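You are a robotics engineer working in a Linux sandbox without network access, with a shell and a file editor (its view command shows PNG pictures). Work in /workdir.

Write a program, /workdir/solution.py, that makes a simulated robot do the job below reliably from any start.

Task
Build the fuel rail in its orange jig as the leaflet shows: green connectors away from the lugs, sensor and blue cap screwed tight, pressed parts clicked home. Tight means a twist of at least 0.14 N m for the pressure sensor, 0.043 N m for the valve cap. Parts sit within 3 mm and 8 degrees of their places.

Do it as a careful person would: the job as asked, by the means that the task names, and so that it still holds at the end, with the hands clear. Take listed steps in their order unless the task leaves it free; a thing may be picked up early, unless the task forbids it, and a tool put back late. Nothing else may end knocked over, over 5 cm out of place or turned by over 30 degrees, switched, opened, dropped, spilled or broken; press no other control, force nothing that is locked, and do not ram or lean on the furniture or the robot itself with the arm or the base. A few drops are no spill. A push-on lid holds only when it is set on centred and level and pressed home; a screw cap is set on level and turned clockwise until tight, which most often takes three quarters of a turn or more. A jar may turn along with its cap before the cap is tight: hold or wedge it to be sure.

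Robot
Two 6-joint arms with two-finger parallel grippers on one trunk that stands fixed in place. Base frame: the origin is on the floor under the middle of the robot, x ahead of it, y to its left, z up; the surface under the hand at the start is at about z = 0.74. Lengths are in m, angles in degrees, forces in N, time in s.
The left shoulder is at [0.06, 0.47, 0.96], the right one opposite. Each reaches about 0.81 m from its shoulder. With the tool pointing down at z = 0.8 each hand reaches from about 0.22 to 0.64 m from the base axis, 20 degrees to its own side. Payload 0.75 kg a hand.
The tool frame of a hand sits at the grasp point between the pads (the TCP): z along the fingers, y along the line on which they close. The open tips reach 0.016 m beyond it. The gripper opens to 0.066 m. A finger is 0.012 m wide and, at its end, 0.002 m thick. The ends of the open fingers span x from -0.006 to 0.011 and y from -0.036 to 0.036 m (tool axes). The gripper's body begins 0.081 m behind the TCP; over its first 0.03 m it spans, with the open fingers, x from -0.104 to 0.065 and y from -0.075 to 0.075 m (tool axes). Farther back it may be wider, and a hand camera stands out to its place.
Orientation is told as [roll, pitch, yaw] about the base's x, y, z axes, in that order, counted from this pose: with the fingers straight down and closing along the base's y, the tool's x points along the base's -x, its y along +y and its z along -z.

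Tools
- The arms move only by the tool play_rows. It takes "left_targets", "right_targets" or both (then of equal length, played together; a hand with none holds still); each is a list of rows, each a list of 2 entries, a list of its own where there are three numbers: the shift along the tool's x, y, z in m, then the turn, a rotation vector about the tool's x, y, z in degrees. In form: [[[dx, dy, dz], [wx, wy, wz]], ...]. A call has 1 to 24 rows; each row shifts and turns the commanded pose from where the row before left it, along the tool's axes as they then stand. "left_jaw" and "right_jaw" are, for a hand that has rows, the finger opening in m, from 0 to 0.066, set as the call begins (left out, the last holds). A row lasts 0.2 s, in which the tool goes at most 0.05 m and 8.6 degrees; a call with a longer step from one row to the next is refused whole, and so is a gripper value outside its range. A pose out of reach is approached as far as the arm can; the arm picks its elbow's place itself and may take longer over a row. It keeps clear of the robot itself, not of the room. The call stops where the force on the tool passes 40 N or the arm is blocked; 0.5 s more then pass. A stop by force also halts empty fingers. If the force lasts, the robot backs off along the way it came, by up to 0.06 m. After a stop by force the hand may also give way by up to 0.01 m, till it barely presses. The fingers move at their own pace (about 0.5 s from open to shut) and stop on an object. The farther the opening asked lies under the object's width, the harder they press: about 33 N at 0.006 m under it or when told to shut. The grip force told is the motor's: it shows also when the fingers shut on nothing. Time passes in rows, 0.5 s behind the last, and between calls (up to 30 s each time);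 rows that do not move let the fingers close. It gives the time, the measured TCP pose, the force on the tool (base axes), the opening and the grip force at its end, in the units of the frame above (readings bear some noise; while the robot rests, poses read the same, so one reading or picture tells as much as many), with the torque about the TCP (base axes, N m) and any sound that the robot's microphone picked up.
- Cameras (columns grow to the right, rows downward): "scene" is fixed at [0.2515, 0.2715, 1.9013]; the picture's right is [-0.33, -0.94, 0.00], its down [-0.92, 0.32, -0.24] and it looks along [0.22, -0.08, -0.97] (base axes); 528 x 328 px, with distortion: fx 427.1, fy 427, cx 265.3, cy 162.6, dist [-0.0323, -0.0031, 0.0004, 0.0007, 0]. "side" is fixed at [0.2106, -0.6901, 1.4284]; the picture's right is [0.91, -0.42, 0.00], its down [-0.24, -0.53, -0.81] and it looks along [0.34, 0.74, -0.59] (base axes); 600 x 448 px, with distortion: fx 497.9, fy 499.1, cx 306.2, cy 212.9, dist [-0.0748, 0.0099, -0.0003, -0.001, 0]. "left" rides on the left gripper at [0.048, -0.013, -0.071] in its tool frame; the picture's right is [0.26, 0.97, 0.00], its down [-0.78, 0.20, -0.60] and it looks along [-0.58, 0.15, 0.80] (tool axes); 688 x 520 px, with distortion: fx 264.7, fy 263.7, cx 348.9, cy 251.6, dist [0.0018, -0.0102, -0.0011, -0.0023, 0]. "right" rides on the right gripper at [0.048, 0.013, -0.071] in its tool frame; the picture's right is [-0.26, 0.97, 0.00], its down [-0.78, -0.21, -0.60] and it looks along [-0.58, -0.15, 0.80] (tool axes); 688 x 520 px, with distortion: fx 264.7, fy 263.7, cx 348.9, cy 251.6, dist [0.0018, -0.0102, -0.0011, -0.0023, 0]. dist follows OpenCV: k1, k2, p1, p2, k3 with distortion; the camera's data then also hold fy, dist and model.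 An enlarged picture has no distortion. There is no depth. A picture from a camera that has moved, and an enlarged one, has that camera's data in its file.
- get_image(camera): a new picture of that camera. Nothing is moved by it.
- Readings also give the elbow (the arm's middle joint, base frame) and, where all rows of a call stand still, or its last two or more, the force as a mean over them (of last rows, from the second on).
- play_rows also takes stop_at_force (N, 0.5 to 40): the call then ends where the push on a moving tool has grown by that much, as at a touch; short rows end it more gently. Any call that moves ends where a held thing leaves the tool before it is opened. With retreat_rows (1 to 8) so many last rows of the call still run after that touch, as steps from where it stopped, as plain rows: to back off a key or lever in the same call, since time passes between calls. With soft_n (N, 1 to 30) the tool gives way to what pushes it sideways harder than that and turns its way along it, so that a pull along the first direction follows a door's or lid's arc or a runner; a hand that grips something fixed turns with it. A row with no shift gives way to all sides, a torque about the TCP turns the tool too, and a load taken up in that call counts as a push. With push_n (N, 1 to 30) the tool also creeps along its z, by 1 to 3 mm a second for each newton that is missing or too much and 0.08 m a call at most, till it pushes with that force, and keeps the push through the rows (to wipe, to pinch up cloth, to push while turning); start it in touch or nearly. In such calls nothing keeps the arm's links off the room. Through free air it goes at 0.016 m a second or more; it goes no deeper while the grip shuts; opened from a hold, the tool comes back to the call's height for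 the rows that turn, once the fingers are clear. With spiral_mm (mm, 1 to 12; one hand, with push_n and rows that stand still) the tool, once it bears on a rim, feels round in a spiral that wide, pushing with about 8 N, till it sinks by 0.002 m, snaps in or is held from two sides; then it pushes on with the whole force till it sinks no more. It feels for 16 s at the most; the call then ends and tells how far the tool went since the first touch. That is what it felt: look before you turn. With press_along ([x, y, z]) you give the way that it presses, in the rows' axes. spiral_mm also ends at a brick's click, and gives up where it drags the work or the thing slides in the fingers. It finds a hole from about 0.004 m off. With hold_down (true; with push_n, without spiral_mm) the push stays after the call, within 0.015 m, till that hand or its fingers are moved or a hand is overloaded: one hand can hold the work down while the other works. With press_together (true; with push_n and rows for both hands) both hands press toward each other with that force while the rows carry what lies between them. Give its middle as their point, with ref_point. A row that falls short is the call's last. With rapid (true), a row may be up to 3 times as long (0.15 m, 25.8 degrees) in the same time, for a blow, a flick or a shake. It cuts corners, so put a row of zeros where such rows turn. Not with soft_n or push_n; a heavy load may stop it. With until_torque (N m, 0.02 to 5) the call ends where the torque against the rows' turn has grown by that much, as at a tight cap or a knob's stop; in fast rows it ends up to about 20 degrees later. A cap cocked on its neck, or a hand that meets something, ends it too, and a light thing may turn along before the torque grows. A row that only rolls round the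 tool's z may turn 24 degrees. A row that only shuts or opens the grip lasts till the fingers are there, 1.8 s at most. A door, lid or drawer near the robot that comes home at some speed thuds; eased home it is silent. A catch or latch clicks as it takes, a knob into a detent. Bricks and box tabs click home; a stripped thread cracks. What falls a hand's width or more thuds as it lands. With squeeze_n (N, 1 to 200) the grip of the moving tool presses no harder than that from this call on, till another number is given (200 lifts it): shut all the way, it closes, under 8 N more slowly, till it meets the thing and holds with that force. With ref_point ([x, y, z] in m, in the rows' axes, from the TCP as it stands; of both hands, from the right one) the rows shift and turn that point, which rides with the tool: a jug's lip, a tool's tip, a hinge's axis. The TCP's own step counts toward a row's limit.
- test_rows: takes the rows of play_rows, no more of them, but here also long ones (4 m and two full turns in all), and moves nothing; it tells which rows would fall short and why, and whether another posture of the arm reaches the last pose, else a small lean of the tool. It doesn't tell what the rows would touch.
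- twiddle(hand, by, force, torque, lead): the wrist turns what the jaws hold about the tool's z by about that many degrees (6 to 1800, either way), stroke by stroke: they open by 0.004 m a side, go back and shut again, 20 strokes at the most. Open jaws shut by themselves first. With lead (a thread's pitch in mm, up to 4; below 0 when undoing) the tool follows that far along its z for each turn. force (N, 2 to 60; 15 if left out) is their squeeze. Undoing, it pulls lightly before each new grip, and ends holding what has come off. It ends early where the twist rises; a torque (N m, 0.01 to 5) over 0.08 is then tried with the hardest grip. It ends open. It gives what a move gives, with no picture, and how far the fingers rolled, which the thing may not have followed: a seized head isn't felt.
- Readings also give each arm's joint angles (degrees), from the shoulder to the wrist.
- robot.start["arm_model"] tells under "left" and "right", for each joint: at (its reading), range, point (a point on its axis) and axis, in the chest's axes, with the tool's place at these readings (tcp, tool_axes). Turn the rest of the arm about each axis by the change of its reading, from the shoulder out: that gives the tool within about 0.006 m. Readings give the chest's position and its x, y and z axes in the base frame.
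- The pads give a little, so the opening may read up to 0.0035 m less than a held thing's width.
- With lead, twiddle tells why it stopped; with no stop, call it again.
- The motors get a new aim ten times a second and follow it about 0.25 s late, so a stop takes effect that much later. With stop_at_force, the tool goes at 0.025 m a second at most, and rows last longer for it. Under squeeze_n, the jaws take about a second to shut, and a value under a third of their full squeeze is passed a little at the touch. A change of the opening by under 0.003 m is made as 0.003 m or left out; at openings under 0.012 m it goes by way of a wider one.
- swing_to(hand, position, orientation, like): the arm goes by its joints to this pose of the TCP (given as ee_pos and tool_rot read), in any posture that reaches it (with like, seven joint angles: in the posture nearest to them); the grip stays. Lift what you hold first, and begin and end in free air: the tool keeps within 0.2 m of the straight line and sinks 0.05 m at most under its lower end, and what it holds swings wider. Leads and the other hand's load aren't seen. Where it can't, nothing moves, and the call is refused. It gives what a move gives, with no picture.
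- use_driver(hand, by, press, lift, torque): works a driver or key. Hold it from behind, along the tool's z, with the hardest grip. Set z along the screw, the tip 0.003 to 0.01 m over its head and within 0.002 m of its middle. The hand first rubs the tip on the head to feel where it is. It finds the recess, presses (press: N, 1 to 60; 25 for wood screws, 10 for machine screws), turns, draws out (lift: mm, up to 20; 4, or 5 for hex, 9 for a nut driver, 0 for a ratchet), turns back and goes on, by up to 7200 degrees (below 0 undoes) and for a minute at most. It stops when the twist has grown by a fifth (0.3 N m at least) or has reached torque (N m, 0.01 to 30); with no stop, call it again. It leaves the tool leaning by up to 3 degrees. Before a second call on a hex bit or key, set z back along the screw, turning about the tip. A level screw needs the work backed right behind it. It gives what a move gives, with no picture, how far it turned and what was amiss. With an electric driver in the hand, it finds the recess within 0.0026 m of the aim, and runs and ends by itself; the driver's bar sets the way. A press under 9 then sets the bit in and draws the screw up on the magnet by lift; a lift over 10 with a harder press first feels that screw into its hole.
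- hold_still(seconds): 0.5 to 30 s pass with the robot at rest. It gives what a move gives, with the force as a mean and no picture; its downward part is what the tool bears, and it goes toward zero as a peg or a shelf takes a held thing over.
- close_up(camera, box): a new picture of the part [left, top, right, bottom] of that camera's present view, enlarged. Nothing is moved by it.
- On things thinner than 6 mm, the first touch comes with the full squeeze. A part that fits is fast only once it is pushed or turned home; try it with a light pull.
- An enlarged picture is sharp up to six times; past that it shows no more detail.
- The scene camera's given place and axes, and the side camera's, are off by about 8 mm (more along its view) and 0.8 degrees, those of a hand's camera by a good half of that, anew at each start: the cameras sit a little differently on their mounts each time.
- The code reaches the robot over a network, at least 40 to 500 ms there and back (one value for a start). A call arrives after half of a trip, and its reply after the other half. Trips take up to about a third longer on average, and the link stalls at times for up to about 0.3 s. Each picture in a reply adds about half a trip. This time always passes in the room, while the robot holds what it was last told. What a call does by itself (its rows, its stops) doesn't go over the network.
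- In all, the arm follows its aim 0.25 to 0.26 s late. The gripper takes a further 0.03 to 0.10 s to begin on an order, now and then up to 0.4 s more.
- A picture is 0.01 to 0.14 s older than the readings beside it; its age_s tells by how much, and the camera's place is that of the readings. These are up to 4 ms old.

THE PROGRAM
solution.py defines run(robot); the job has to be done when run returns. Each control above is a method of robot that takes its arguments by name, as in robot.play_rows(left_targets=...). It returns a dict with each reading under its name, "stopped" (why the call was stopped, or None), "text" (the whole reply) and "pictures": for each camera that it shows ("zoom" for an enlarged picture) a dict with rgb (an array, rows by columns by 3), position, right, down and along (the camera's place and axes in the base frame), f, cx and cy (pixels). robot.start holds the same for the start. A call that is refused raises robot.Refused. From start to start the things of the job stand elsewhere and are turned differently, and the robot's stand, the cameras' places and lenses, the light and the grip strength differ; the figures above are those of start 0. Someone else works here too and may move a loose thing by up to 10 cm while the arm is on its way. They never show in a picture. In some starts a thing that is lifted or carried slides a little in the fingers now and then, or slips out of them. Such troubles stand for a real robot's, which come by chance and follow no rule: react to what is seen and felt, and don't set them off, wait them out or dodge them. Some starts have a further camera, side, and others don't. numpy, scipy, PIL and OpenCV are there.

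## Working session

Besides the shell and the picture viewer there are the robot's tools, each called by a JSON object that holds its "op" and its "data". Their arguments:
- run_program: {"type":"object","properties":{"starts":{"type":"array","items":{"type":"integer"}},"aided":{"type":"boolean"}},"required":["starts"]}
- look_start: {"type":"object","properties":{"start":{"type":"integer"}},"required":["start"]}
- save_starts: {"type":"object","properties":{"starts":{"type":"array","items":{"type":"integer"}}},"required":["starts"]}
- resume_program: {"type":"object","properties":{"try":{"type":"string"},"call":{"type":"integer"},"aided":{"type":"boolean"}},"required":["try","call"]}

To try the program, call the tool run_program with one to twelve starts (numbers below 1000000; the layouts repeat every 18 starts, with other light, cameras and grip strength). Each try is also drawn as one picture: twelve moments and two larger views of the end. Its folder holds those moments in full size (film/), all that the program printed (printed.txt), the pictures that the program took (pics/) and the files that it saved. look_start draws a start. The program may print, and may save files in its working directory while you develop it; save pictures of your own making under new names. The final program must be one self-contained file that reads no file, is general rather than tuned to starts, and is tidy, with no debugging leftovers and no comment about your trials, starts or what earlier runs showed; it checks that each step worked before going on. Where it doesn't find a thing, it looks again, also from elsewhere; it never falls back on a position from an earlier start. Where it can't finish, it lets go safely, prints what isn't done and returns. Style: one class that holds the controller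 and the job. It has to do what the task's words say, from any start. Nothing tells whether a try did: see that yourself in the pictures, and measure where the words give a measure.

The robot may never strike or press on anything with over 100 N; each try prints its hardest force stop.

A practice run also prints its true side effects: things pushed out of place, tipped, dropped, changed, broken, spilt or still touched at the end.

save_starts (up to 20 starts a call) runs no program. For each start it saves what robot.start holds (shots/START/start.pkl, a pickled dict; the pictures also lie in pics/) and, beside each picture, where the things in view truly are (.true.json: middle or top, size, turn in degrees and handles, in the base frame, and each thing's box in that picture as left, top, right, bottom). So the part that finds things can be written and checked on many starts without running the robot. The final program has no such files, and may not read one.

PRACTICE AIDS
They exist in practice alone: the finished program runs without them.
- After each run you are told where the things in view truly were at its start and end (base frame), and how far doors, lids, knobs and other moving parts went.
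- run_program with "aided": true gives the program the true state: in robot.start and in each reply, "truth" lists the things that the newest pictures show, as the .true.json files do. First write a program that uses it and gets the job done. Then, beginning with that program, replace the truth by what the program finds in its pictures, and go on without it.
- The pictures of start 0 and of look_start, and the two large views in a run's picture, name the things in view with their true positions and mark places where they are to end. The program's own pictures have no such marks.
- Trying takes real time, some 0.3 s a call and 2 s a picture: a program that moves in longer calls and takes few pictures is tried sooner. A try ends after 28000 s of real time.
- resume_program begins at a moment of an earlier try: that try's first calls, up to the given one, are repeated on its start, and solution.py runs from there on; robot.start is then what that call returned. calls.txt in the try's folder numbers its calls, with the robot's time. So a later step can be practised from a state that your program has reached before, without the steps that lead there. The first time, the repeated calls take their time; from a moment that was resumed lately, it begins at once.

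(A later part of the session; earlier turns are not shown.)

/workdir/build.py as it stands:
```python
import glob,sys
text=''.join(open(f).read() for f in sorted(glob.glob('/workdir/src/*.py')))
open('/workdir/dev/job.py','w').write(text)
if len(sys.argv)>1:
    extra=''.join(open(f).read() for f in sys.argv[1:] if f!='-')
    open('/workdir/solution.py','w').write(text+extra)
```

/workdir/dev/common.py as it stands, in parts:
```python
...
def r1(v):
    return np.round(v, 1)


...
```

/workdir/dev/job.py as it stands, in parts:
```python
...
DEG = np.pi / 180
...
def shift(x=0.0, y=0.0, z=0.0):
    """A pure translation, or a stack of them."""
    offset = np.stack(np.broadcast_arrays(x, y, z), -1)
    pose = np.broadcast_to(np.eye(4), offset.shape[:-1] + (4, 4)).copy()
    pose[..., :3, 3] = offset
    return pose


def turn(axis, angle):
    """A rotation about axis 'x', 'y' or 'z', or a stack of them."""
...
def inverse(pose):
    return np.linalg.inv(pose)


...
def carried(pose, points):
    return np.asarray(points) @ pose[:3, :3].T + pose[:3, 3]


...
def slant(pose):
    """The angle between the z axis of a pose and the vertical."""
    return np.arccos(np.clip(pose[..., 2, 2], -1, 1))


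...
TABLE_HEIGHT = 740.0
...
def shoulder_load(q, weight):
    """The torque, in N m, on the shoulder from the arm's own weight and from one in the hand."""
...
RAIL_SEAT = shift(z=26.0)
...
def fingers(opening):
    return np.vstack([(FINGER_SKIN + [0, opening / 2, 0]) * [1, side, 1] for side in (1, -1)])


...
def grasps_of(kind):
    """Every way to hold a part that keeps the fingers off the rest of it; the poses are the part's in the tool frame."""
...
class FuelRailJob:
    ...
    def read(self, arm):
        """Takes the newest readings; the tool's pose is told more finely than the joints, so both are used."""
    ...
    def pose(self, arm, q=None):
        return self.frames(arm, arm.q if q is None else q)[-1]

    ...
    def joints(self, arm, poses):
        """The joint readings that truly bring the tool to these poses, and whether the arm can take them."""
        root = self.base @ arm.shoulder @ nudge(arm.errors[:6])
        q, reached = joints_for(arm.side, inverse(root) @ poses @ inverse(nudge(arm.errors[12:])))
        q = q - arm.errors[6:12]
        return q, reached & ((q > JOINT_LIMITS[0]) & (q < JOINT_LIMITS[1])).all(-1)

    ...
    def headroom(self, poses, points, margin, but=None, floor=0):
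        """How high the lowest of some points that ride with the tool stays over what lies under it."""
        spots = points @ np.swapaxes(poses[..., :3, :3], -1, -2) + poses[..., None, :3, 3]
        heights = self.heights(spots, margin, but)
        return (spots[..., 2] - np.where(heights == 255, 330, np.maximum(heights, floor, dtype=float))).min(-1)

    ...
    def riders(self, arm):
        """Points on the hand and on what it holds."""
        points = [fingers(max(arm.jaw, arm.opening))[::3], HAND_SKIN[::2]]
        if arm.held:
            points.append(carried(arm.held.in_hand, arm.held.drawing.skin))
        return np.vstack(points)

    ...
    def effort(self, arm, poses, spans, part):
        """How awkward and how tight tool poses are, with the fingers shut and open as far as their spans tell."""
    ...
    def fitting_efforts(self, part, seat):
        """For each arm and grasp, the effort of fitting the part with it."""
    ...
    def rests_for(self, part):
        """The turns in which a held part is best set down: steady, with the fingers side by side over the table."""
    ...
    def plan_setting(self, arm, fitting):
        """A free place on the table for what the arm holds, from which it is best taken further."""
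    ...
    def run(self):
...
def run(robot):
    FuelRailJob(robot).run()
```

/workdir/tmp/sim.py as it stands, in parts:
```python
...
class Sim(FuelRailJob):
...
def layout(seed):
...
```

```bash
cd /workdir; cat src/h_fit.py
```

```text
    # ------------------------------------------------------------ fitting

    def seat_poses(self, arm, step):
        """The tool poses at which the held part is in its seat, and the effort of each."""
        part = arm.held
        poses = step.seat @ (SPINS[:1] if part.kind in KEYED else SPINS) @ inverse(part.in_hand)
        grasps, lean = grasps_of(part.kind), np.pi - slant(part.in_hand)
        drawback = grasps.drawbacks[part.grasp] + self.askew(part.kind, lean)
        costs = self.over_a_stroke(part.kind, self.delivery_effort(arm, shift(z=1.2 * step.short) @ poses))
        return poses, costs + (drawback if grasps.ends[part.grasp] == TOP else np.inf)

    @staticmethod
    def host_doubt(step):
        """How far the thing that takes a part may be from its drawn place."""
        shape, host = step.host
        to_middle = adjoint(shift(*-shape.middle) @ inverse(host) @ step.seat)
        return to_middle @ scatter((0.8, 0.8, 0.3), 2.0 if shape is DRAWINGS['injector'] else 0.3) @ to_middle.T

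    def around(self, step):
        """All that may hide some of a step's host."""
        return [(shape, pose) for shape, pose in self.fixed + self.blockers()
                if not (shape is step.host[0] and np.allclose(pose, step.host[1], atol=3))]

    def take_aim(self, arm, step):
        """Holds the part just over its seat and looks at both; gives the seat's pose as this arm has to reckon it."""
        part, (poses, costs) = arm.held, self.seat_poses(arm, step)
        seat = poses[np.argmin(costs + 0.1 * abs(self.joints(arm, poses)[0] - arm.q).max(1))] @ part.in_hand
        shape, host = step.host
        on_host, above = inverse(host) @ seat, shift(z=max(step.depth, step.short) + 9)
        if not self.travel(arm, above @ seat @ inverse(part.in_hand)):
            return None
        for _ in range(3):
            pose = self.pose(arm) @ part.in_hand
            view = self.picture(arm, np.vstack([self.framing(part, pose, 8), self.framing(part, seat, 14)]),
                                1.0 if part.kind == 'rail' else 2.5)
            if not self.examine_held(arm, view):
                return None
            pose = view.pose @ inverse(arm.camera) @ part.in_hand
            if part.kind != 'rail':
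                fit = self.follow(view, shape, host, self.host_doubt(step), self.around(step) + [(part.drawing, pose)])
                seat = frame(seat[:3, :3], (fit.pose @ on_host)[:3, 3]) if fit.merit > LIKELY else seat
            miss = difference(above @ seat, pose)
            if np.linalg.norm(miss[:2]) < 3 and np.linalg.norm(miss[3:]) < 3 * DEG:
                break
            self.move(arm, above @ seat @ inverse(part.in_hand), 8)
        return seat

    def miss(self, arm, goal, point):
        """How far a point of the tool frame is from where it would be with the tool at the goal."""
        return carried(self.pose(arm), point) - carried(goal, point)

    def bear(self, arm, goal, point, force):
        """Pushes down at a point of the tool frame with about this force, along the line that leads to the goal."""
        q, lower = self.joints(arm, shift(z=self.miss(arm, goal, point)[2] - np.array([0, 3])) @ goal)[0]
        way = np.sign(lower - arm.q) * (abs(lower - arm.q) > 0.05 * DEG)
        self.send(arm, [q - self.lag(arm, q, way) + self.yielding(arm, q, (0, 0, -force), point)] * 3)

    def hover(self, arm, goal, point, tolerance):
        """Comes down to a pose; as the joints' friction scatters the arm, this is repeated till a point is over its aim."""
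        for attempt in range(8):
            self.drive(arm, self.straight(arm, shift(z=7) @ goal, goal, 2.4), True)
            if np.linalg.norm(self.miss(arm, goal, point) * (1, 1, 0.2)) < tolerance * (1 + attempt / 6):
                break
            self.move(arm, shift(z=7) @ goal)

    def push(self, arm, goal, point, depth, most):
        """Feeds down the last stretch to the goal with a rising force, till it clicks; gives the height that is left."""
        force, self.clicked = 3.0, False
        if self.miss(arm, goal, point)[2] > depth + 2:
            self.hover(arm, shift(z=depth + 2) @ goal, point, 1.1)
        height = self.miss(arm, goal, point)[2]
        while force <= (most if height < depth - RIM else min(most, 11)) and height > (-4 if most > 9 else -1.5):
            self.bear(arm, goal, point, force)
            before, height = height, self.miss(arm, goal, point)[2]
            force += 0 if before - height > 1 else 2 if force < 9 else 3
            if self.clicked or self.slipped(arm):
                break
        self.anchor(arm)
        return height

    def lower(self, arm, seat):
        """Brings the held part as far down its seat's axis as the fingers have room."""
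        poses = shift(z=np.arange(0, 35, 0.5)) @ seat @ inverse(arm.held.in_hand)
        goal = poses[np.argmax(self.headroom(poses, fingers(arm.opening + 1.2), 1) > 0.8)]
        self.hover(arm, goal, arm.held.in_hand[:3, 3], 0.5)

    def spin_path(self, arm, pose, start, end):
        """The joint path that turns the held part, at this pose, about its axis from one angle to another."""
        angles = np.linspace(start, end, int(abs(end - start) / (7.6 * DEG)) + 2)[1:]
        return list(self.joints(arm, pose @ turn('z', angles) @ inverse(arm.held.in_hand))[0])

    def stroke(self, arm, pose, start, end, push=0.0):
        """Turns the hand clockwise about the part's axis; gives the torque, in N m, that the wrist reads at the end."""
        self.send(arm, self.aims(arm, self.spin_path(arm, pose, start, end), push)[0])
        return -arm.told[:3, 2] @ self.reading[arm.name + '_torque']

    def spin_range(self, arm, seat):
        """The angles between which the arm can turn the held part with ease, half a turn apart at most."""
        angles = np.arange(-12, 13) * 15 * DEG
        costs = self.delivery_effort(arm, seat @ turn('z', angles) @ inverse(arm.held.in_hand))
        _, low, high = min((costs[i:j + 1].max() - 0.3 * (j - i) + 0.02 * i, i, j)
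                           for i in range(13) for j in range(max(12, i + 3), i + 13))
        return angles[high], angles[low]

    def screw(self, arm, step, seat, height):
        """Screws the held part down stroke by stroke till the fingers slip on it; tells whether it is tight."""
        part, opening = arm.held, grasps_of(arm.held.kind).openings[arm.held.grasp]
        (high, low), pitch = self.spin_range(arm, seat), PITCHES[part.kind] / (2 * np.pi)
        pose, slips = shift(z=height) @ seat, 0
        self.stroke(arm, pose, 0, low, push=3)
        self.anchor(arm)
        self.grip(arm, opening)
        self.drive(arm, self.spin_path(arm, pose, low, low + 30 * DEG))
        idle = self.stroke(arm, pose, low + 30 * DEG, low)
        for _ in range(int((height / pitch + 3 * np.pi) / (high - low)) + 2):
            height = max(height - pitch * (high - low), 0.5)
            pose, arm.jaw = shift(z=height) @ seat, opening
            self.anchor(arm)
            self.drive(arm, [arm.q] * 3 + self.spin_path(arm, pose, low, high))
            self.grip(arm, 0.0)
            twist = self.stroke(arm, pose, high, low) - idle
            slips = slips + 1 if twist > SLIP_TWIST and not self.slipped(arm) else 0
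            if slips == 2:
                return part.kind == 'valve cap' or self.tighten(arm, seat, min(high, low + 90 * DEG), low, idle)
        return False

    def tighten(self, arm, seat, start, end, idle):
        """Takes the sensor by its hexagon and turns it in small steps till the twist is well over what is asked."""
        in_hand = arm.held.in_hand
        pose = shift(z=HEXAGON_HEIGHT - carried(inverse(in_hand), (PAD_X, 0, BITES[0][0]))[2]) @ seat
        self.anchor(arm)
        self.grip(arm, HEXAGON_OPENING)
        self.drive(arm, self.spin_path(arm, seat, end, start))
        self.move(arm, pose @ turn('z', start) @ inverse(in_hand), 4, True)
        self.grip(arm, 0.0)
        angles = np.arange(start, end, -4 * DEG)
        tight = any(self.stroke(arm, pose, a, b) - idle > SENSOR_TWIST for a, b in zip(angles, angles[1:]))
        self.grip(arm, HEXAGON_OPENING)
        return tight

    def inspect(self, arm, step):
        """Looks at the part that was left in a seat; gives its offset from the seat, measured against its host."""
        part, (shape, host) = step.part, step.host
        view = self.picture(arm, self.framing(part, part.pose, 14), 1.5 if part.kind == 'rail' else 3)
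        base = self.follow(view, shape, host, self.host_doubt(step), self.around(step))
        error = base.pose @ inverse(host) if base.merit > LIKELY else np.eye(4)
        lean, spin = 8.0 if step.short else 1.0, 1.0 if part.kind in KEYED else 15.0
        to_middle = adjoint(shift(z=5 - part.drawing.middle[2]))
        doubt = to_middle @ scatter((0.6, 0.6, 1.5), (lean, lean, spin)) @ to_middle.T
        fit = self.follow(view, part.drawing, error @ part.pose, doubt, self.fixed + self.blockers(part))
        if fit.merit < LIKELY:
            return None
        part.pose = inverse(error) @ fit.pose
        offset = difference(step.seat, part.pose)
        return np.r_[offset[:3], slant(part.pose), offset[5] * (part.kind in KEYED)]

    def check(self, arm, step, home):
        """Decides from a look at it whether a step is done, or its part is to be pressed again, or has gone astray."""
        part, offset = step.part, self.inspect(arm, step)
        if offset is None and home:
            step.done = True
        elif offset is None:
            step.part = None
            self.look_for(part)
        elif np.linalg.norm(offset[:3]) < 2.2 and abs(offset[3:]).max() < (1.5 if part.kind == 'rail' else 6) * DEG:
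            step.done = home or part.kind in LAID
        elif part.kind == 'rail' or np.linalg.norm(offset[:2]) > 4 or offset[3] > 35 * DEG:
            step.part = None
        if step.done and part.kind in KEYED:
            part.pose = step.seat

    def fit(self, arm, step, seat):
        """Lays, presses or screws the held part into its seat, and checks it; one that won't go in is kept in hand."""
        part, home, height = arm.held, False, 2.0
        if step.short:
            self.lower(arm, seat)
        else:
            height = self.push(arm, seat @ inverse(part.in_hand), part.in_hand[:3, 3], step.depth,
                               PUSHES.get(part.kind, 30))
            home = self.clicked
        if self.slipped(arm):
            return
        if not home and height > step.depth - RIM:
            self.move(arm, shift(z=10) @ self.pose(arm), 5)
            return
        if part.kind in PITCHES:
            home = self.screw(arm, step, seat, height)
            self.anchor(arm)
        step.part, part.pose = part, shift(*step.seat[:3, 3] - seat[:3, 3] + (0, 0, 0 if home else max(height, 0))) @ seat
        self.let_go(arm, 50 if part.kind in ('rail', 'sensor') else 35)
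        if step.short:
            self.call('hold_still', seconds=3)
        self.check(arm, step, home)

    def press(self, step):
        """Presses a part that stands loose in its seat home with the tip of one finger."""
        part, count = step.part, 1500
        top, astray = [carried(pose, (0, 0, part.drawing.corners[:, 2].max())) for pose in (step.seat, part.pose)]
        lean, heading, yaw = self.rng.uniform((0, -np.pi, -np.pi), (35 * DEG, np.pi, np.pi), (count, 3)).T
        poses = turn('z', heading) @ turn('x', lean) @ turn('z', yaw) @ frame(FINGERS_DOWN, 0)
        points = np.c_[PAD_X + np.clip(-40 * poses[:, 2, 0], -4, 4), self.rng.choice((-1, 1), count) * (OPEN / 2 + 1),
                       np.full(count, TIP)]
        poses[:, :3, 3] = top - (poses[:, :3, :3] @ points[:, :, None])[:, :, 0]
        costs = np.array([self.effort(arm, poses, (OPEN, OPEN), part) + 8 * abs(poses[:, 2, 1]) +
                          0.3 * abs(self.joints(arm, poses)[0] - arm.q).max(1) for arm in self.arms])
        index, k = np.unravel_index(costs.argmin(), costs.shape)
        arm, touch = self.arms[index], shift(*astray - top) @ poses[k]
        arm.jaw = OPEN
        if costs.min() < np.inf and self.travel(arm, shift(z=15) @ touch):
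            self.move(arm, shift(z=1) @ touch, 3, True)
            self.bear(arm, touch, points[k], 4)
            self.push(arm, poses[k], points[k], step.depth + 10, 36)
            self.move(arm, self.pose(arm) @ shift(z=-35), 12)
            self.check(arm, step, self.clicked)

    # ------------------------------------------------------------ the job

    def loose(self, kind=None):
        return [part for part in self.parts if kind in (None, part.kind) and
                not any(step.part is part for step in self.steps)]

    def last_step(self, part):
        """The number of the last step that may need this part."""
        return max(k for k, step in enumerate(self.steps) if step.kind == part.kind)

    def room_at(self, part):
        """The least effort of gripping a part where it lies."""
        grasps = grasps_of(part.kind)
        return min((self.effort(arm, part.pose @ inverse(grasps.poses), grasps.spans, part) + grasps.drawbacks).min()
                   for arm in self.arms)

    def set_down(self, arm):
        """Empties a hand onto the table."""
        for _ in range(3):
            if self.still_holds(arm):
                self.put_down(arm, self.fitting_efforts(arm.held, self.steps[self.last_step(arm.held)].seat))

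    def set_aside(self, part):
        """Moves a part to a free place on the table."""
        for _ in range(3):
            arm = part.pose is not None and self.pick(part, self.fitting_efforts(part, self.steps[self.last_step(part)].seat))
            if arm:
                return self.set_down(arm)

    def make_way(self, step):
        """Moves the parts that lie in the way of a step, or that would be hard to get at after it."""
        for part in self.loose():
            if part.pose is None or part.kind == step.kind or np.linalg.norm((part.pose - step.seat)[:2, 3]) > 330:
                continue
            points = carried(part.pose, part.drawing.skin)
            cover, effort = self.heights(points, 5, part), self.room_at(part)
            with self.as_built([step]):
                hindered = (self.heights(points, 5, part) > cover).any() or self.room_at(part) > effort + SETTING
            if hindered:
                self.set_aside(part)

    def free(self, part):
        """Moves the nearest neighbour away from a part that the fingers have no room at."""
        points = carried(part.pose, part.drawing.skin)
        gaps = [(distance_from([carried(other.pose, hull) for hull in other.drawing.hulls], points).min(), other)
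                for other in self.loose() if other is not part and other.pose is not None and other.kind != 'rail']
        for gap, other in sorted(gaps, key=lambda pair: pair[0]):
            if gap < 40 and self.room_at(other) < np.inf:
                self.set_aside(other)
                return

    def fetch(self, step):
        """Gets a part for a step into a hand that can fit it; gives that arm."""
        searches = 0
        for _ in range(14):
            arm = next((arm for arm in self.arms if self.still_holds(arm)), None)
            known = [part for part in self.loose(step.kind) if part.pose is not None]
            fitting = self.fitting_efforts(self.loose(step.kind)[0], shift(z=step.short) @ step.seat)
            if arm:
                own = self.seat_poses(arm, step)[1].min()
                if own < fitting.min() + SETTING + 1:
                    return arm
                meeting = self.plan_meeting(arm, fitting) if grasps_of(step.kind).ends[arm.held.grasp] == FOOT else None
                if meeting and meeting.cost < np.inf and meeting.fitting < fitting.min() + SETTING + 2:
                    self.hand_over(arm, meeting)
                elif not self.put_down(arm, fitting) and own < np.inf:
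                    return arm
            elif known:
                efforts = [self.picking_efforts(part, part.pose, fitting).min() for part in known]
                if min(efforts) < np.inf:
                    self.pick(known[np.argmin(efforts)], fitting)
                else:
                    self.free(known[0])
            elif searches < 3:
                searches += 1
                self.survey()
        return None

    def plan_release(self, step):
        """How far over its seat a part has to be let go, where the fingers have no room to take it all the way."""
        part = self.loose(step.kind)[0]
        return min((self.fitting_efforts(part, shift(z=short) @ step.seat).min() + short + 2 * (short > 0), short)
                   for short in (np.arange(0, 26, 2) if step.kind == 'bush' else [0]))[1]

    def refit(self, step):
        """Grips a part again that stands in its seat but isn't home, and fits it from there."""
        part, seat = step.part, step.part.pose.copy()
        arm = self.take(part, self.fitting_efforts(part, step.seat))
        step.part = part if part.pose is not None and np.allclose(part.pose[:2, 3], seat[:2, 3], atol=3) else None
        if arm:
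            seat = self.pose(arm) @ part.in_hand
            self.fit(arm, step, shift(*seat[:2, 3], step.seat[2, 3]) @ turn('z', np.arctan2(seat[1, 0], seat[0, 0])))

    def perform(self, step):
        """Carries out one step, in several attempts if need be; tells whether it is done."""
        self.make_way(step)
        step.short = self.plan_release(step)
        for _ in range(7):
            if step.part and step.kind in (*PITCHES, 'ring'):
                self.refit(step)
            elif step.part:
                self.press(step)
            else:
                arm = self.fetch(step)
                if arm is None:
                    break
                seat = self.take_aim(arm, step)
                if seat is not None:
                    self.fit(arm, step, seat)
            if step.done:
                break
        return step.done

    def run(self):
        try:
            if self.get_ready():
                for _ in range(2):
                    if any(part.pose is None for part in self.parts):
                        self.survey()
                all(self.perform(step) for step in self.steps)
        except self.robot.Refused as refusal:
            print('The robot refused a move:', refusal)
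        with suppress(self.robot.Refused):
            for arm in self.arms:
                self.set_down(arm)
            for arm in self.arms:
                self.park(arm)
        missing = [step.kind for step in self.steps if not step.done]
        print('Not done: ' + ', '.join(missing) + '.' if missing else 'The fuel rail is built.')


def run(robot):
    FuelRailJob(robot).run()
```

View /workdir/start0/pics/000_side.png

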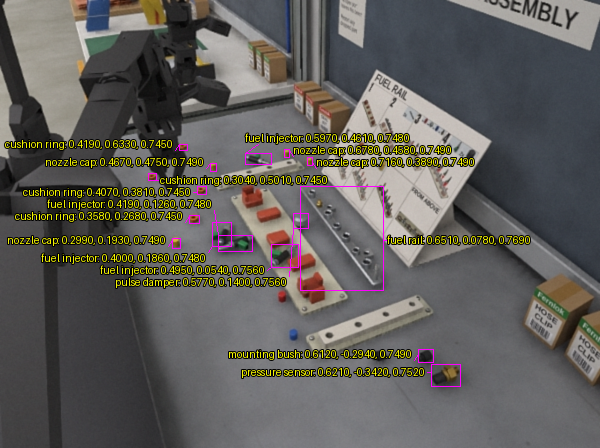

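```bash
cd /workdir; cat tmp/d2.py tmp/d3.py tmp/ed.py; ls tmp | head -80; python3 build.py; (python3 tmp/sim.py -v 1 > tmp/s1.txt &  python3 tmp/sim.py -v 9 > tmp/s9.txt; wait); tail -30 tmp/s1.txt; tail -30 tmp/s9.txt
```

```text
exec(open('/workdir/tmp/t1.py').read())
import glob
def survey_state(S):
    d=glob.glob('/workdir/runs/03[678]_start%d'%S)[0]
    L=open(d+'/log.txt').read().split('\n')
    n=[int(l.split()[0][1:]) for l in L if 'checkpoint survey' in l]
    first=[int(l.split()[0][1:]) for l in L if 'STEP' in l]
    n=[k for k in n if not first or k<=first[0]]
    return d+'/state%04d.pkl'%n[-1]
if __name__=='__main__':
  for S in range(18):
    job=offline(survey_state(S))
    print(S,'shoulders',[r1(job.shoulder(a))[:2] for a in job.arms], 'lug',round(min(np.linalg.norm(job.shoulder(a)[:2]-(93,26)) for a in job.arms)), 'rail', r1(job.parts[0].pose[:2,3]), round(np.arctan2(job.parts[0].pose[1,0],job.parts[0].pose[0,0])/DEG), [p.kind for p in job.parts if p.pose is None])
__name__='x'
exec(open('/workdir/tmp/d2.py').read())
job=offline(survey_state(10))
tb=inverse(job.base)
for p in job.parts:
    if p.pose is not None: print(p.kind, r1(p.pose[:3,3]), r1(carried(tb@p.pose,p.drawing.middle)), round(slant(p.pose)/DEG))
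def topview(job,name,extra=None):
    job.heights(np.zeros((1,3)),0)
    h=list(job.maps.values())[-1][0]
    im=cv2.applyColorMap(np.uint8(np.minimum(h.astype(int)*3,255)),cv2.COLORMAP_JET)
    im=im[400:1100,200:1800][::-1]
    cv2.imwrite(name,im)
topview(job,'/workdir/tmp/m.png')
def sub(path, old, new):
    path='/workdir/'+path
    s=open(path).read()
    assert s.count(old)==1,(path,old,s.count(old))
    open(path,'w').write(s.replace(old,new))
def between(path, a, b, new):
    path='/workdir/'+path
    s=open(path).read()
    i=s.index(a); j=s.index(b,i+1) if b else len(s)
    open(path,'w').write(s[:i]+new+s[j:])
a.png
an1.py
an2.py
an3.npy
an3.py
an4.py
an5.py
an6.py
b.png
b1.txt
b2.txt
ba.pkl
ba.py
ba2.pkl
ba2.py
ba3.pkl
ba3.py
ba4.pkl
ba4.py
bench.py
cal1.pkl
cal1.py
cal2.py
col.py
d0.png
d1.png
d1.py
d13.png
d2.png
d2.py
d3.py
d4.py
d5.py
d6.py
d7.png
d7.py
d9.png
e1.py
e2.py
ed.py
fing.pkl
fing.py
fing2.pkl
fing2.py
fing3.pkl
fing3.py
fing3.txt
h0.png
h1.png
h13.png
h2.png
h7.png
h9.png
log.txt
m.png
o1.txt
o2.py
o2.txt
o3.py
ortho.py
ov1.py
parts0.pkl
parts1.pkl
parts13.pkl
parts2.pkl
parts7.pkl
parts9.pkl
r_bus.png
r_rin.png
real.pkl
replay.py
s0.png
s1.png
s10.png
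s13.png
s2.png
s3.png
s4.png
s5.png
s6.png
    close injector left [-28.7 -60.8  85.4] w 15.6 end 0 lean -10
    push left [ 42.  55.  42.   5.  73. 159.]
    STEP injector [-46.5   0. ]
    close injector left [-469.1  147.7    5.1] w 16.7 end 1 lean -70
    close injector right [ -69.8 -166.3   79.9] w 15.6 end 0 lean -10
    push right [  45.   55.   43.   -6.   75. -151.]
    STEP injector [46.5  0. ]
    close injector left [-258.3  128.3    9.1] w 16.7 end 1 lean 120
    close injector right [-187.7  -44.4  163.5] w 15.6 end 0 lean 0
    push right [36. 48. 56. -1. 78. 63.]
    STEP injector [139.5   0. ]
    close injector left [-338.1  185.3    8.5] w 15.6 end 0 lean -70
    put False None
    put False None
    put False None
    put False None
    put False None
    put False None
    put False None
    put False None
    put False None
    put False None
    put False None
    put False None
    put False None
    put False None
    put False None
    put False None
Not done: injector, ring, ring, ring, ring, nozzle cap, nozzle cap, nozzle cap, nozzle cap.
1 FAIL at injector [139.5   0. ] 44s grips 22 rail 2 asides 0 [] 
    put True [ 127.4 -125.6   14.2]
    close rail left [ 28.  109.7  -0.3] w 22 end 0 lean 45
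    put True [ -13.8 -216.3    0.3]
    close rail left [ -13.8 -216.3    0.3] w 22 end 0 lean -10
    push left [ 39.  49.  63.   5.  58. 138.]
    STEP inlet cap [179.   0.]
    close inlet cap right [224.8  17.3  -0. ] w 14.9 end 0 lean 10
    push right [41. 52. 52.  1. 68. -5.]
    STEP damper [93.  0.]
    close damper right [262.7 102.6  14.6] w 11 end 1 lean 100
    close damper left [  2.4 -90.5  66.7] w 32 end 0 lean 20
    push left [48. 56. 49. -3. 54.  1.]
    STEP valve cap [-93.   0.]
    close valve cap right [388.6 209.2   0.2] w 14.3 end 0 lean 40
    put True [   4.9 -208.7   -0.1]
    close valve cap left [   4.9 -208.7   -0.1] w 14.3 end 0 lean 0
    push left [33. 43. 70. -2. 65. 45.]
    range 180
    STEP sensor [0. 0.]
    close sensor right [ 127.4 -125.6   14.2] w 27.7 end 1 lean 90
    close sensor left [  55.2 -232.1   72.4] w 16.6 end 0 lean 10
    push left [ 43.  48.  58. -10.  65.  43.]
    range 165
    STEP bush [-93.  26.]
    close bush right [410.3 124.6   9.8] w 9.8 end 1 lean -90
    close bush left [105.9 -82.4 111.9] w 17.8 end 0 lean 0
    push left [31. 50. 62. -2. 67. 29.]
    STEP bush [93. 26.]
Not done: bush, injector, injector, injector, injector, ring, ring, ring, ring, nozzle cap, nozzle cap, nozzle cap, nozzle cap.
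9 FAIL at bush [93. 26.] 36s grips 13 rail 2 asides 2 [] 
```

```bash
cd /workdir; cat > tmp/d8.py <<'E'
import sys; sys.argv=['x']
exec(open('/workdir/tmp/sim.py').read())
job=layout(1)
class Stop(Exception): pass
old=Sim.put_down
def pd(self,arm,fitting):
    if arm.held.kind=='injector':
        part=arm.held
        print('rests',len(self.rests_for(part)), arm.q/DEG)
        start=self.pose(arm); print(start, 'headroom', self.headroom(start,self.riders(arm),20), self.headroom(start,self.riders(arm),5))
        r=self.plan_setting(arm,fitting); print(r)
        if r is None:
            for z in (0,30,60,100,150,200): print(z,self.headroom(shift(z=z)@start,self.riders(arm),20), self.joints(arm,shift(z=z)@start)[0]/DEG)
            rests=self.rests_for(part); print([r1(np.pi-slant(r@inverse(part.in_hand)))/DEG for r in rests])
            raise Stop
    return old(self,arm,fitting)
Sim.put_down=pd
try: job.run()
except Stop: pass
E
python3 tmp/d8.py
```

```text
rests 1 [ 11.22  29.58 102.7    2.39  48.75 -24.36]
[[  -0.55   -0.84   -0.   -481.26]
 [  -0.84    0.55   -0.02  -34.43]
 [   0.02   -0.01   -1.     48.82]
 [   0.      0.      0.      1.  ]] headroom 29.310214538575757 29.310214538575757
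[[  -0.      0.84    0.54 -563.63]
 [   0.     -0.54    0.84  -53.74]
 [   1.      0.      0.      8.65]
 [   0.      0.      0.      1.  ]]
rests 1 [23.41 54.81 55.5  -6.85 51.33 29.09]
[[   0.07   -1.      0.01 -335.56]
 [  -0.94   -0.06    0.34  134.31]
 [  -0.34   -0.03   -0.94   50.4 ]
 [   0.      0.      0.      1.  ]] headroom 14.760257381254164 18.21354022220789
None
0 14.760257381254164 [23.41 54.81 55.5  -6.85 51.33 29.09]
30 44.76025738125415 [23.41 52.23 54.55 -6.46 54.82 28.42]
60 74.76025738125415 [23.4  50.12 52.73 -6.09 58.71 27.73]
100 114.76025738125415 [23.4  48.14 48.75 -5.65 64.61 26.79]
150 164.76025738125415 [23.39 47.52 40.35 -5.21 73.55 25.52]
200 214.76025738125415 [23.38 44.12 38.03 -5.04 79.23 24.77]
[np.float64(22.91831180523293)]
The robot refused a move: 
rests 1 [23.41 54.81 55.5  -6.85 51.33 29.09]
[[   0.07   -1.      0.01 -335.56]
 [  -0.94   -0.06    0.34  134.31]
 [  -0.34   -0.03   -0.94   50.4 ]
 [   0.      0.      0.      1.  ]] headroom 14.760257381254164 18.21354022220789
None
0 14.760257381254164 [23.41 54.81 55.5  -6.85 51.33 29.09]
30 44.76025738125415 [23.41 52.23 54.55 -6.46 54.82 28.42]
60 74.76025738125415 [23.4  50.12 52.73 -6.09 58.71 27.73]
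100 114.76025738125415 [23.4  48.14 48.75 -5.65 64.61 26.79]
150 164.76025738125415 [23.39 47.52 40.35 -5.21 73.55 25.52]
200 214.76025738125415 [23.38 44.12 38.03 -5.04 79.23 24.77]
[np.float64(22.91831180523293)]
Not done: injector, ring, ring, ring, ring, nozzle cap, nozzle cap, nozzle cap, nozzle cap.
```

```bash
cd /workdir; cat > tmp/d8.py <<'E'
import sys; sys.argv=['x']
exec(open('/workdir/tmp/sim.py').read())
job=layout(1)
class Stop(BaseException): pass
old=Sim.put_down
def pd(self,arm,fitting):
    if arm.held.kind=='injector':
        r=self.plan_setting(arm,fitting)
        if r is None:
            oldroute=self.route
            def route(arm,goal):
                p,l=oldroute(arm,goal); print(r1(goal[:3,3]),l); return p,l
            self.route=route
            self.plan_setting(arm,fitting)
            part, rests, count = arm.held, self.rests_for(arm.held), 20000
            print(rests, part.in_hand)
            hands=rests@inverse(part.in_hand); print(hands)
            pts=carried(hands[0],fingers(16)); print(pts[:,2].min())
            raise Stop
    return old(self,arm,fitting)
Sim.put_down=pd
try: job.run()
except Stop: pass
E
python3 tmp/d8.py
```

```text
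[[[-0.   -0.    1.    0.  ]
  [ 0.   -1.    0.    0.  ]
  [ 1.    0.    0.    8.65]
  [ 0.    0.    0.    1.  ]]] [[ -0.33   0.09   0.94 -43.95]
 [  0.26   0.97  -0.     0.  ]
 [ -0.91   0.24  -0.34  28.57]
 [  0.     0.     0.     1.  ]]
[[[ 0.94 -0.   -0.34 51.08]
  [-0.09 -0.97 -0.24  3.06]
  [-0.33  0.26 -0.91 20.06]
  [ 0.    0.    0.    1.  ]]]
0.4030946444020067
```

```bash
cd /workdir; cat > tmp/d8.py <<'E'
import sys; sys.argv=['x']
exec(open('/workdir/tmp/sim.py').read())
for S in range(18):
    job=layout(S); part=job.parts[0]; g=grasps_of('rail')
    fit=job.fitting_efforts(part,RAIL_SEAT)
    out=[]
    for ai,arm in enumerate(job.arms):
        poses=part.pose@inverse(g.poses)
        e=job.effort(arm,poses,g.spans,part)+fit[ai]+g.drawbacks
        q=job.joints(arm,poses)[0]
        for k in np.flatnonzero(np.isfinite(e)):
            if g.drawbacks[k]==0: out.append((q[k,1]/DEG,q[k,2]/DEG,round(g.leans[k]/DEG),e[k],ai,k))
    out.sort()
    line='%2d '%S
    for o in [out[0],min(out,key=lambda o:o[3])]:
        arm=job.arms[o[4]]; inh=g.poses[o[5]]; n=200000; rng=job.rng
        spots=np.c_[rng.uniform(240,600,n),rng.uniform(-500,500,n),TABLE_HEIGHT+rng.uniform(40,140,n)]
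        roll=rng.uniform(-55,55,n)*DEG
        poses=shift(*carried(job.base,spots).T)@turn('z',rng.uniform(0,7,n))@turn('x',roll)@shift(z=-26)@inverse(inh)
        q,u=job.joints(arm,poses); u&=(q[:,1]/DEG>o[0])&(q[:,1]/DEG<o[0]+2)&(abs(q[:,3])<70*DEG)
        poses,q,roll=poses[u],q[u],roll[u]; load=shoulder_load(q,4.0); u=load<9.2
        poses,q,roll,load=poses[u],q[u],roll[u],load[u]
        part.in_hand=inh; arm.held=part; arm.jaw=arm.opening=22
        room=job.headroom(poses,job.riders(arm)[::3],15,part); arm.held=None
        ok=room>15
        def m(s): return '%.2f'%load[s].min() if s.any() else ' -- '
        line+='| arm%d q1 %.0f q2 %.0f lean %3d e %4.1f  min load roll<15 %s <30 %s <55 %s n %4d '%(o[4],o[0],o[1],o[2],o[3],m(ok&(abs(roll)<15*DEG)),m(ok&(abs(roll)<30*DEG)),m(ok),(ok&(load<8.8)).sum())
    print(line,flush=True)
E
python3 tmp/d8.py
```

```text
 0 | arm0 q1 63 q2 50 lean  40 e  9.3  min load roll<15  --  <30 9.12 <55 8.76 n    3 | arm0 q1 63 q2 50 lean  40 e  9.3  min load roll<15  --  <30 9.01 <55 8.52 n    3 
 1 | arm1 q1 52 q2 72 lean  40 e  6.0  min load roll<15 8.44 <30 7.81 <55 6.71 n  143 | arm1 q1 56 q2 60 lean  30 e  4.5  min load roll<15 9.13 <30 8.66 <55 7.74 n   33 
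 2 | arm1 q1 30 q2 106 lean  10 e 15.1  min load roll<15 7.13 <30 6.60 <55 5.28 n 1994 | arm1 q1 36 q2 94 lean -10 e  2.0  min load roll<15 7.90 <30 7.19 <55 5.51 n 1219 
 3 | arm1 q1 52 q2 78 lean  50 e  7.6  min load roll<15 8.34 <30 7.68 <55 7.21 n  132 | arm1 q1 54 q2 62 lean  30 e  3.7  min load roll<15 8.88 <30 8.73 <55 8.29 n   54 
 4 | arm1 q1 45 q2 91 lean  45 e  7.9  min load roll<15 7.56 <30 6.55 <55 6.03 n  361 | arm1 q1 53 q2 60 lean  15 e  2.3  min load roll<15  --  <30 9.08 <55 8.08 n   30 
 5 | arm0 q1 55 q2 68 lean  45 e  6.1  min load roll<15 8.63 <30 8.12 <55 7.36 n   97 | arm0 q1 57 q2 59 lean  35 e  5.4  min load roll<15 9.16 <30 8.65 <55 7.85 n   33 
 6 | arm1 q1 41 q2 99 lean  45 e  7.6  min load roll<15 7.26 <30 6.81 <55 6.48 n  361 | arm1 q1 51 q2 64 lean  10 e  1.7  min load roll<15  --  <30 9.01 <55 7.94 n   29 
 7 | arm1 q1 49 q2 78 lean  40 e  6.0  min load roll<15 8.35 <30 7.31 <55 6.29 n  235 | arm1 q1 55 q2 60 lean  25 e  4.0  min load roll<15  --  <30 8.74 <55 8.02 n   36 
 8 | arm0 q1 54 q2 70 lean  45 e  7.0  min load roll<15 8.66 <30 8.04 <55 7.49 n   85 | arm0 q1 57 q2 62 lean  40 e  5.0  min load roll<15 9.08 <30 8.73 <55 8.23 n   13 
 9 | arm0 q1 56 q2 66 lean  45 e  6.7  min load roll<15 8.67 <30 8.15 <55 7.55 n   76 | arm0 q1 58 q2 60 lean  40 e  6.2  min load roll<15 9.04 <30 8.36 <55 7.85 n   59 Traceback (most recent call last):
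  File "/workdir/tmp/d8.py", line 15, in <module>
    for o in [out[0],min(out,key=lambda o:o[3])]:
              ~~~^^^
IndexError: list index out of range
```

```bash
cd /workdir; sed -i 's/for S in range(18):/for S in range(10,18):/; s/    out.sort()/    out.sort()\n    if not out: print(S,"none", r1(part.pose[:3,3])); continue/' tmp/d8.py; python3 tmp/d8.py; python3 tmp/d3.py
```

```text
10 none [-26.7 161.1   0.1]
11 | arm0 q1 57 q2 67 lean  50 e  8.8  min load roll<15 8.76 <30 8.45 <55 7.84 n   42 | arm0 q1 60 q2 56 lean  40 e  6.2  min load roll<15 9.18 <30 8.69 <55 8.30 n   14 
12 | arm1 q1 58 q2 65 lean  50 e  7.0  min load roll<15 8.81 <30 8.38 <55 7.78 n   31 | arm1 q1 59 q2 60 lean  45 e  5.8  min load roll<15 8.91 <30 8.45 <55 7.78 n   31 
13 | arm1 q1 58 q2 53 lean -25 e 17.7  min load roll<15  --  <30  --  <55 8.70 n    5 | arm1 q1 62 q2 45 lean -20 e 14.4  min load roll<15  --  <30  --  <55  --  n    0 
14 | arm1 q1 48 q2 84 lean  45 e  8.2  min load roll<15 7.90 <30 7.03 <55 6.62 n  205 | arm1 q1 53 q2 64 lean  25 e  2.8  min load roll<15 9.11 <30 8.61 <55 7.64 n   54 
15 | arm0 q1 52 q2 76 lean  50 e  7.5  min load roll<15 8.11 <30 7.77 <55 7.55 n  101 | arm0 q1 55 q2 63 lean  35 e  4.2  min load roll<15 8.99 <30 8.58 <55 7.98 n   58 
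16 | arm1 q1 44 q2 87 lean -35 e  6.6  min load roll<15 7.71 <30 7.14 <55 6.51 n  368 | arm1 q1 53 q2 61 lean  15 e  2.2  min load roll<15  --  <30 9.10 <55 7.92 n   33 
17 | arm1 q1 40 q2 96 lean  40 e  5.6  min load roll<15 6.89 <30 6.12 <55 6.05 n  449 | arm1 q1 51 q2 64 lean  10 e  1.7  min load roll<15  --  <30 8.99 <55 7.91 n   41 
rail [-26.7 161.1   0.1] [ 649.8 -144.3  769.1] 0
injector [-365.4 -153.     8.2] [310.9 154.4 754. ] 88
injector [-31.6  -2.7  17. ] [ 470.3 -116.7  756. ] 91
injector [-503.1  189.6   10.7] [702.2 303.7 748.3] 93
injector [-230.1  -74.     8.3] [396.9  19.4 748.1] 90
sensor [126.1 -14.6  23.6] [ 515.2 -305.1  760.2] 99
ring [-330.4 -152.3   -0.1] [339.5 149.  745.1] 0
ring [-236.6   -1.3    0.1] [493.7  60.5 745.4] 0
ring [-374.8   57.1    0.1] [547.3 200.6 745.3] 0
ring [-355.9  -16.2    0.1] [474.7 179.2 745.3] 0
nozzle cap [-248.2  118.1    0.3] [612.6  76.2 749.5] 0
nozzle cap [-252.3   41.6    0.1] [536.1  77.7 749.3] 0
nozzle cap [-406.6   99.8    0.3] [588.8 233.9 749.5] 0
nozzle cap [-400.1    5.8    0.2] [495.2 224.1 749.4] 0
inlet cap [377.9  60.6   0. ] [ 577.  -551.5  749.2] 0
valve cap [222.6 -18.5  -0.1] [ 492.5 -399.1  748.1] 0
bush [132.8  90.5   9. ] [ 609.3 -303.9  748.9] 91
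damper [62.5 14.9  7.4] [ 520.4 -237.9  763.4] 0
```

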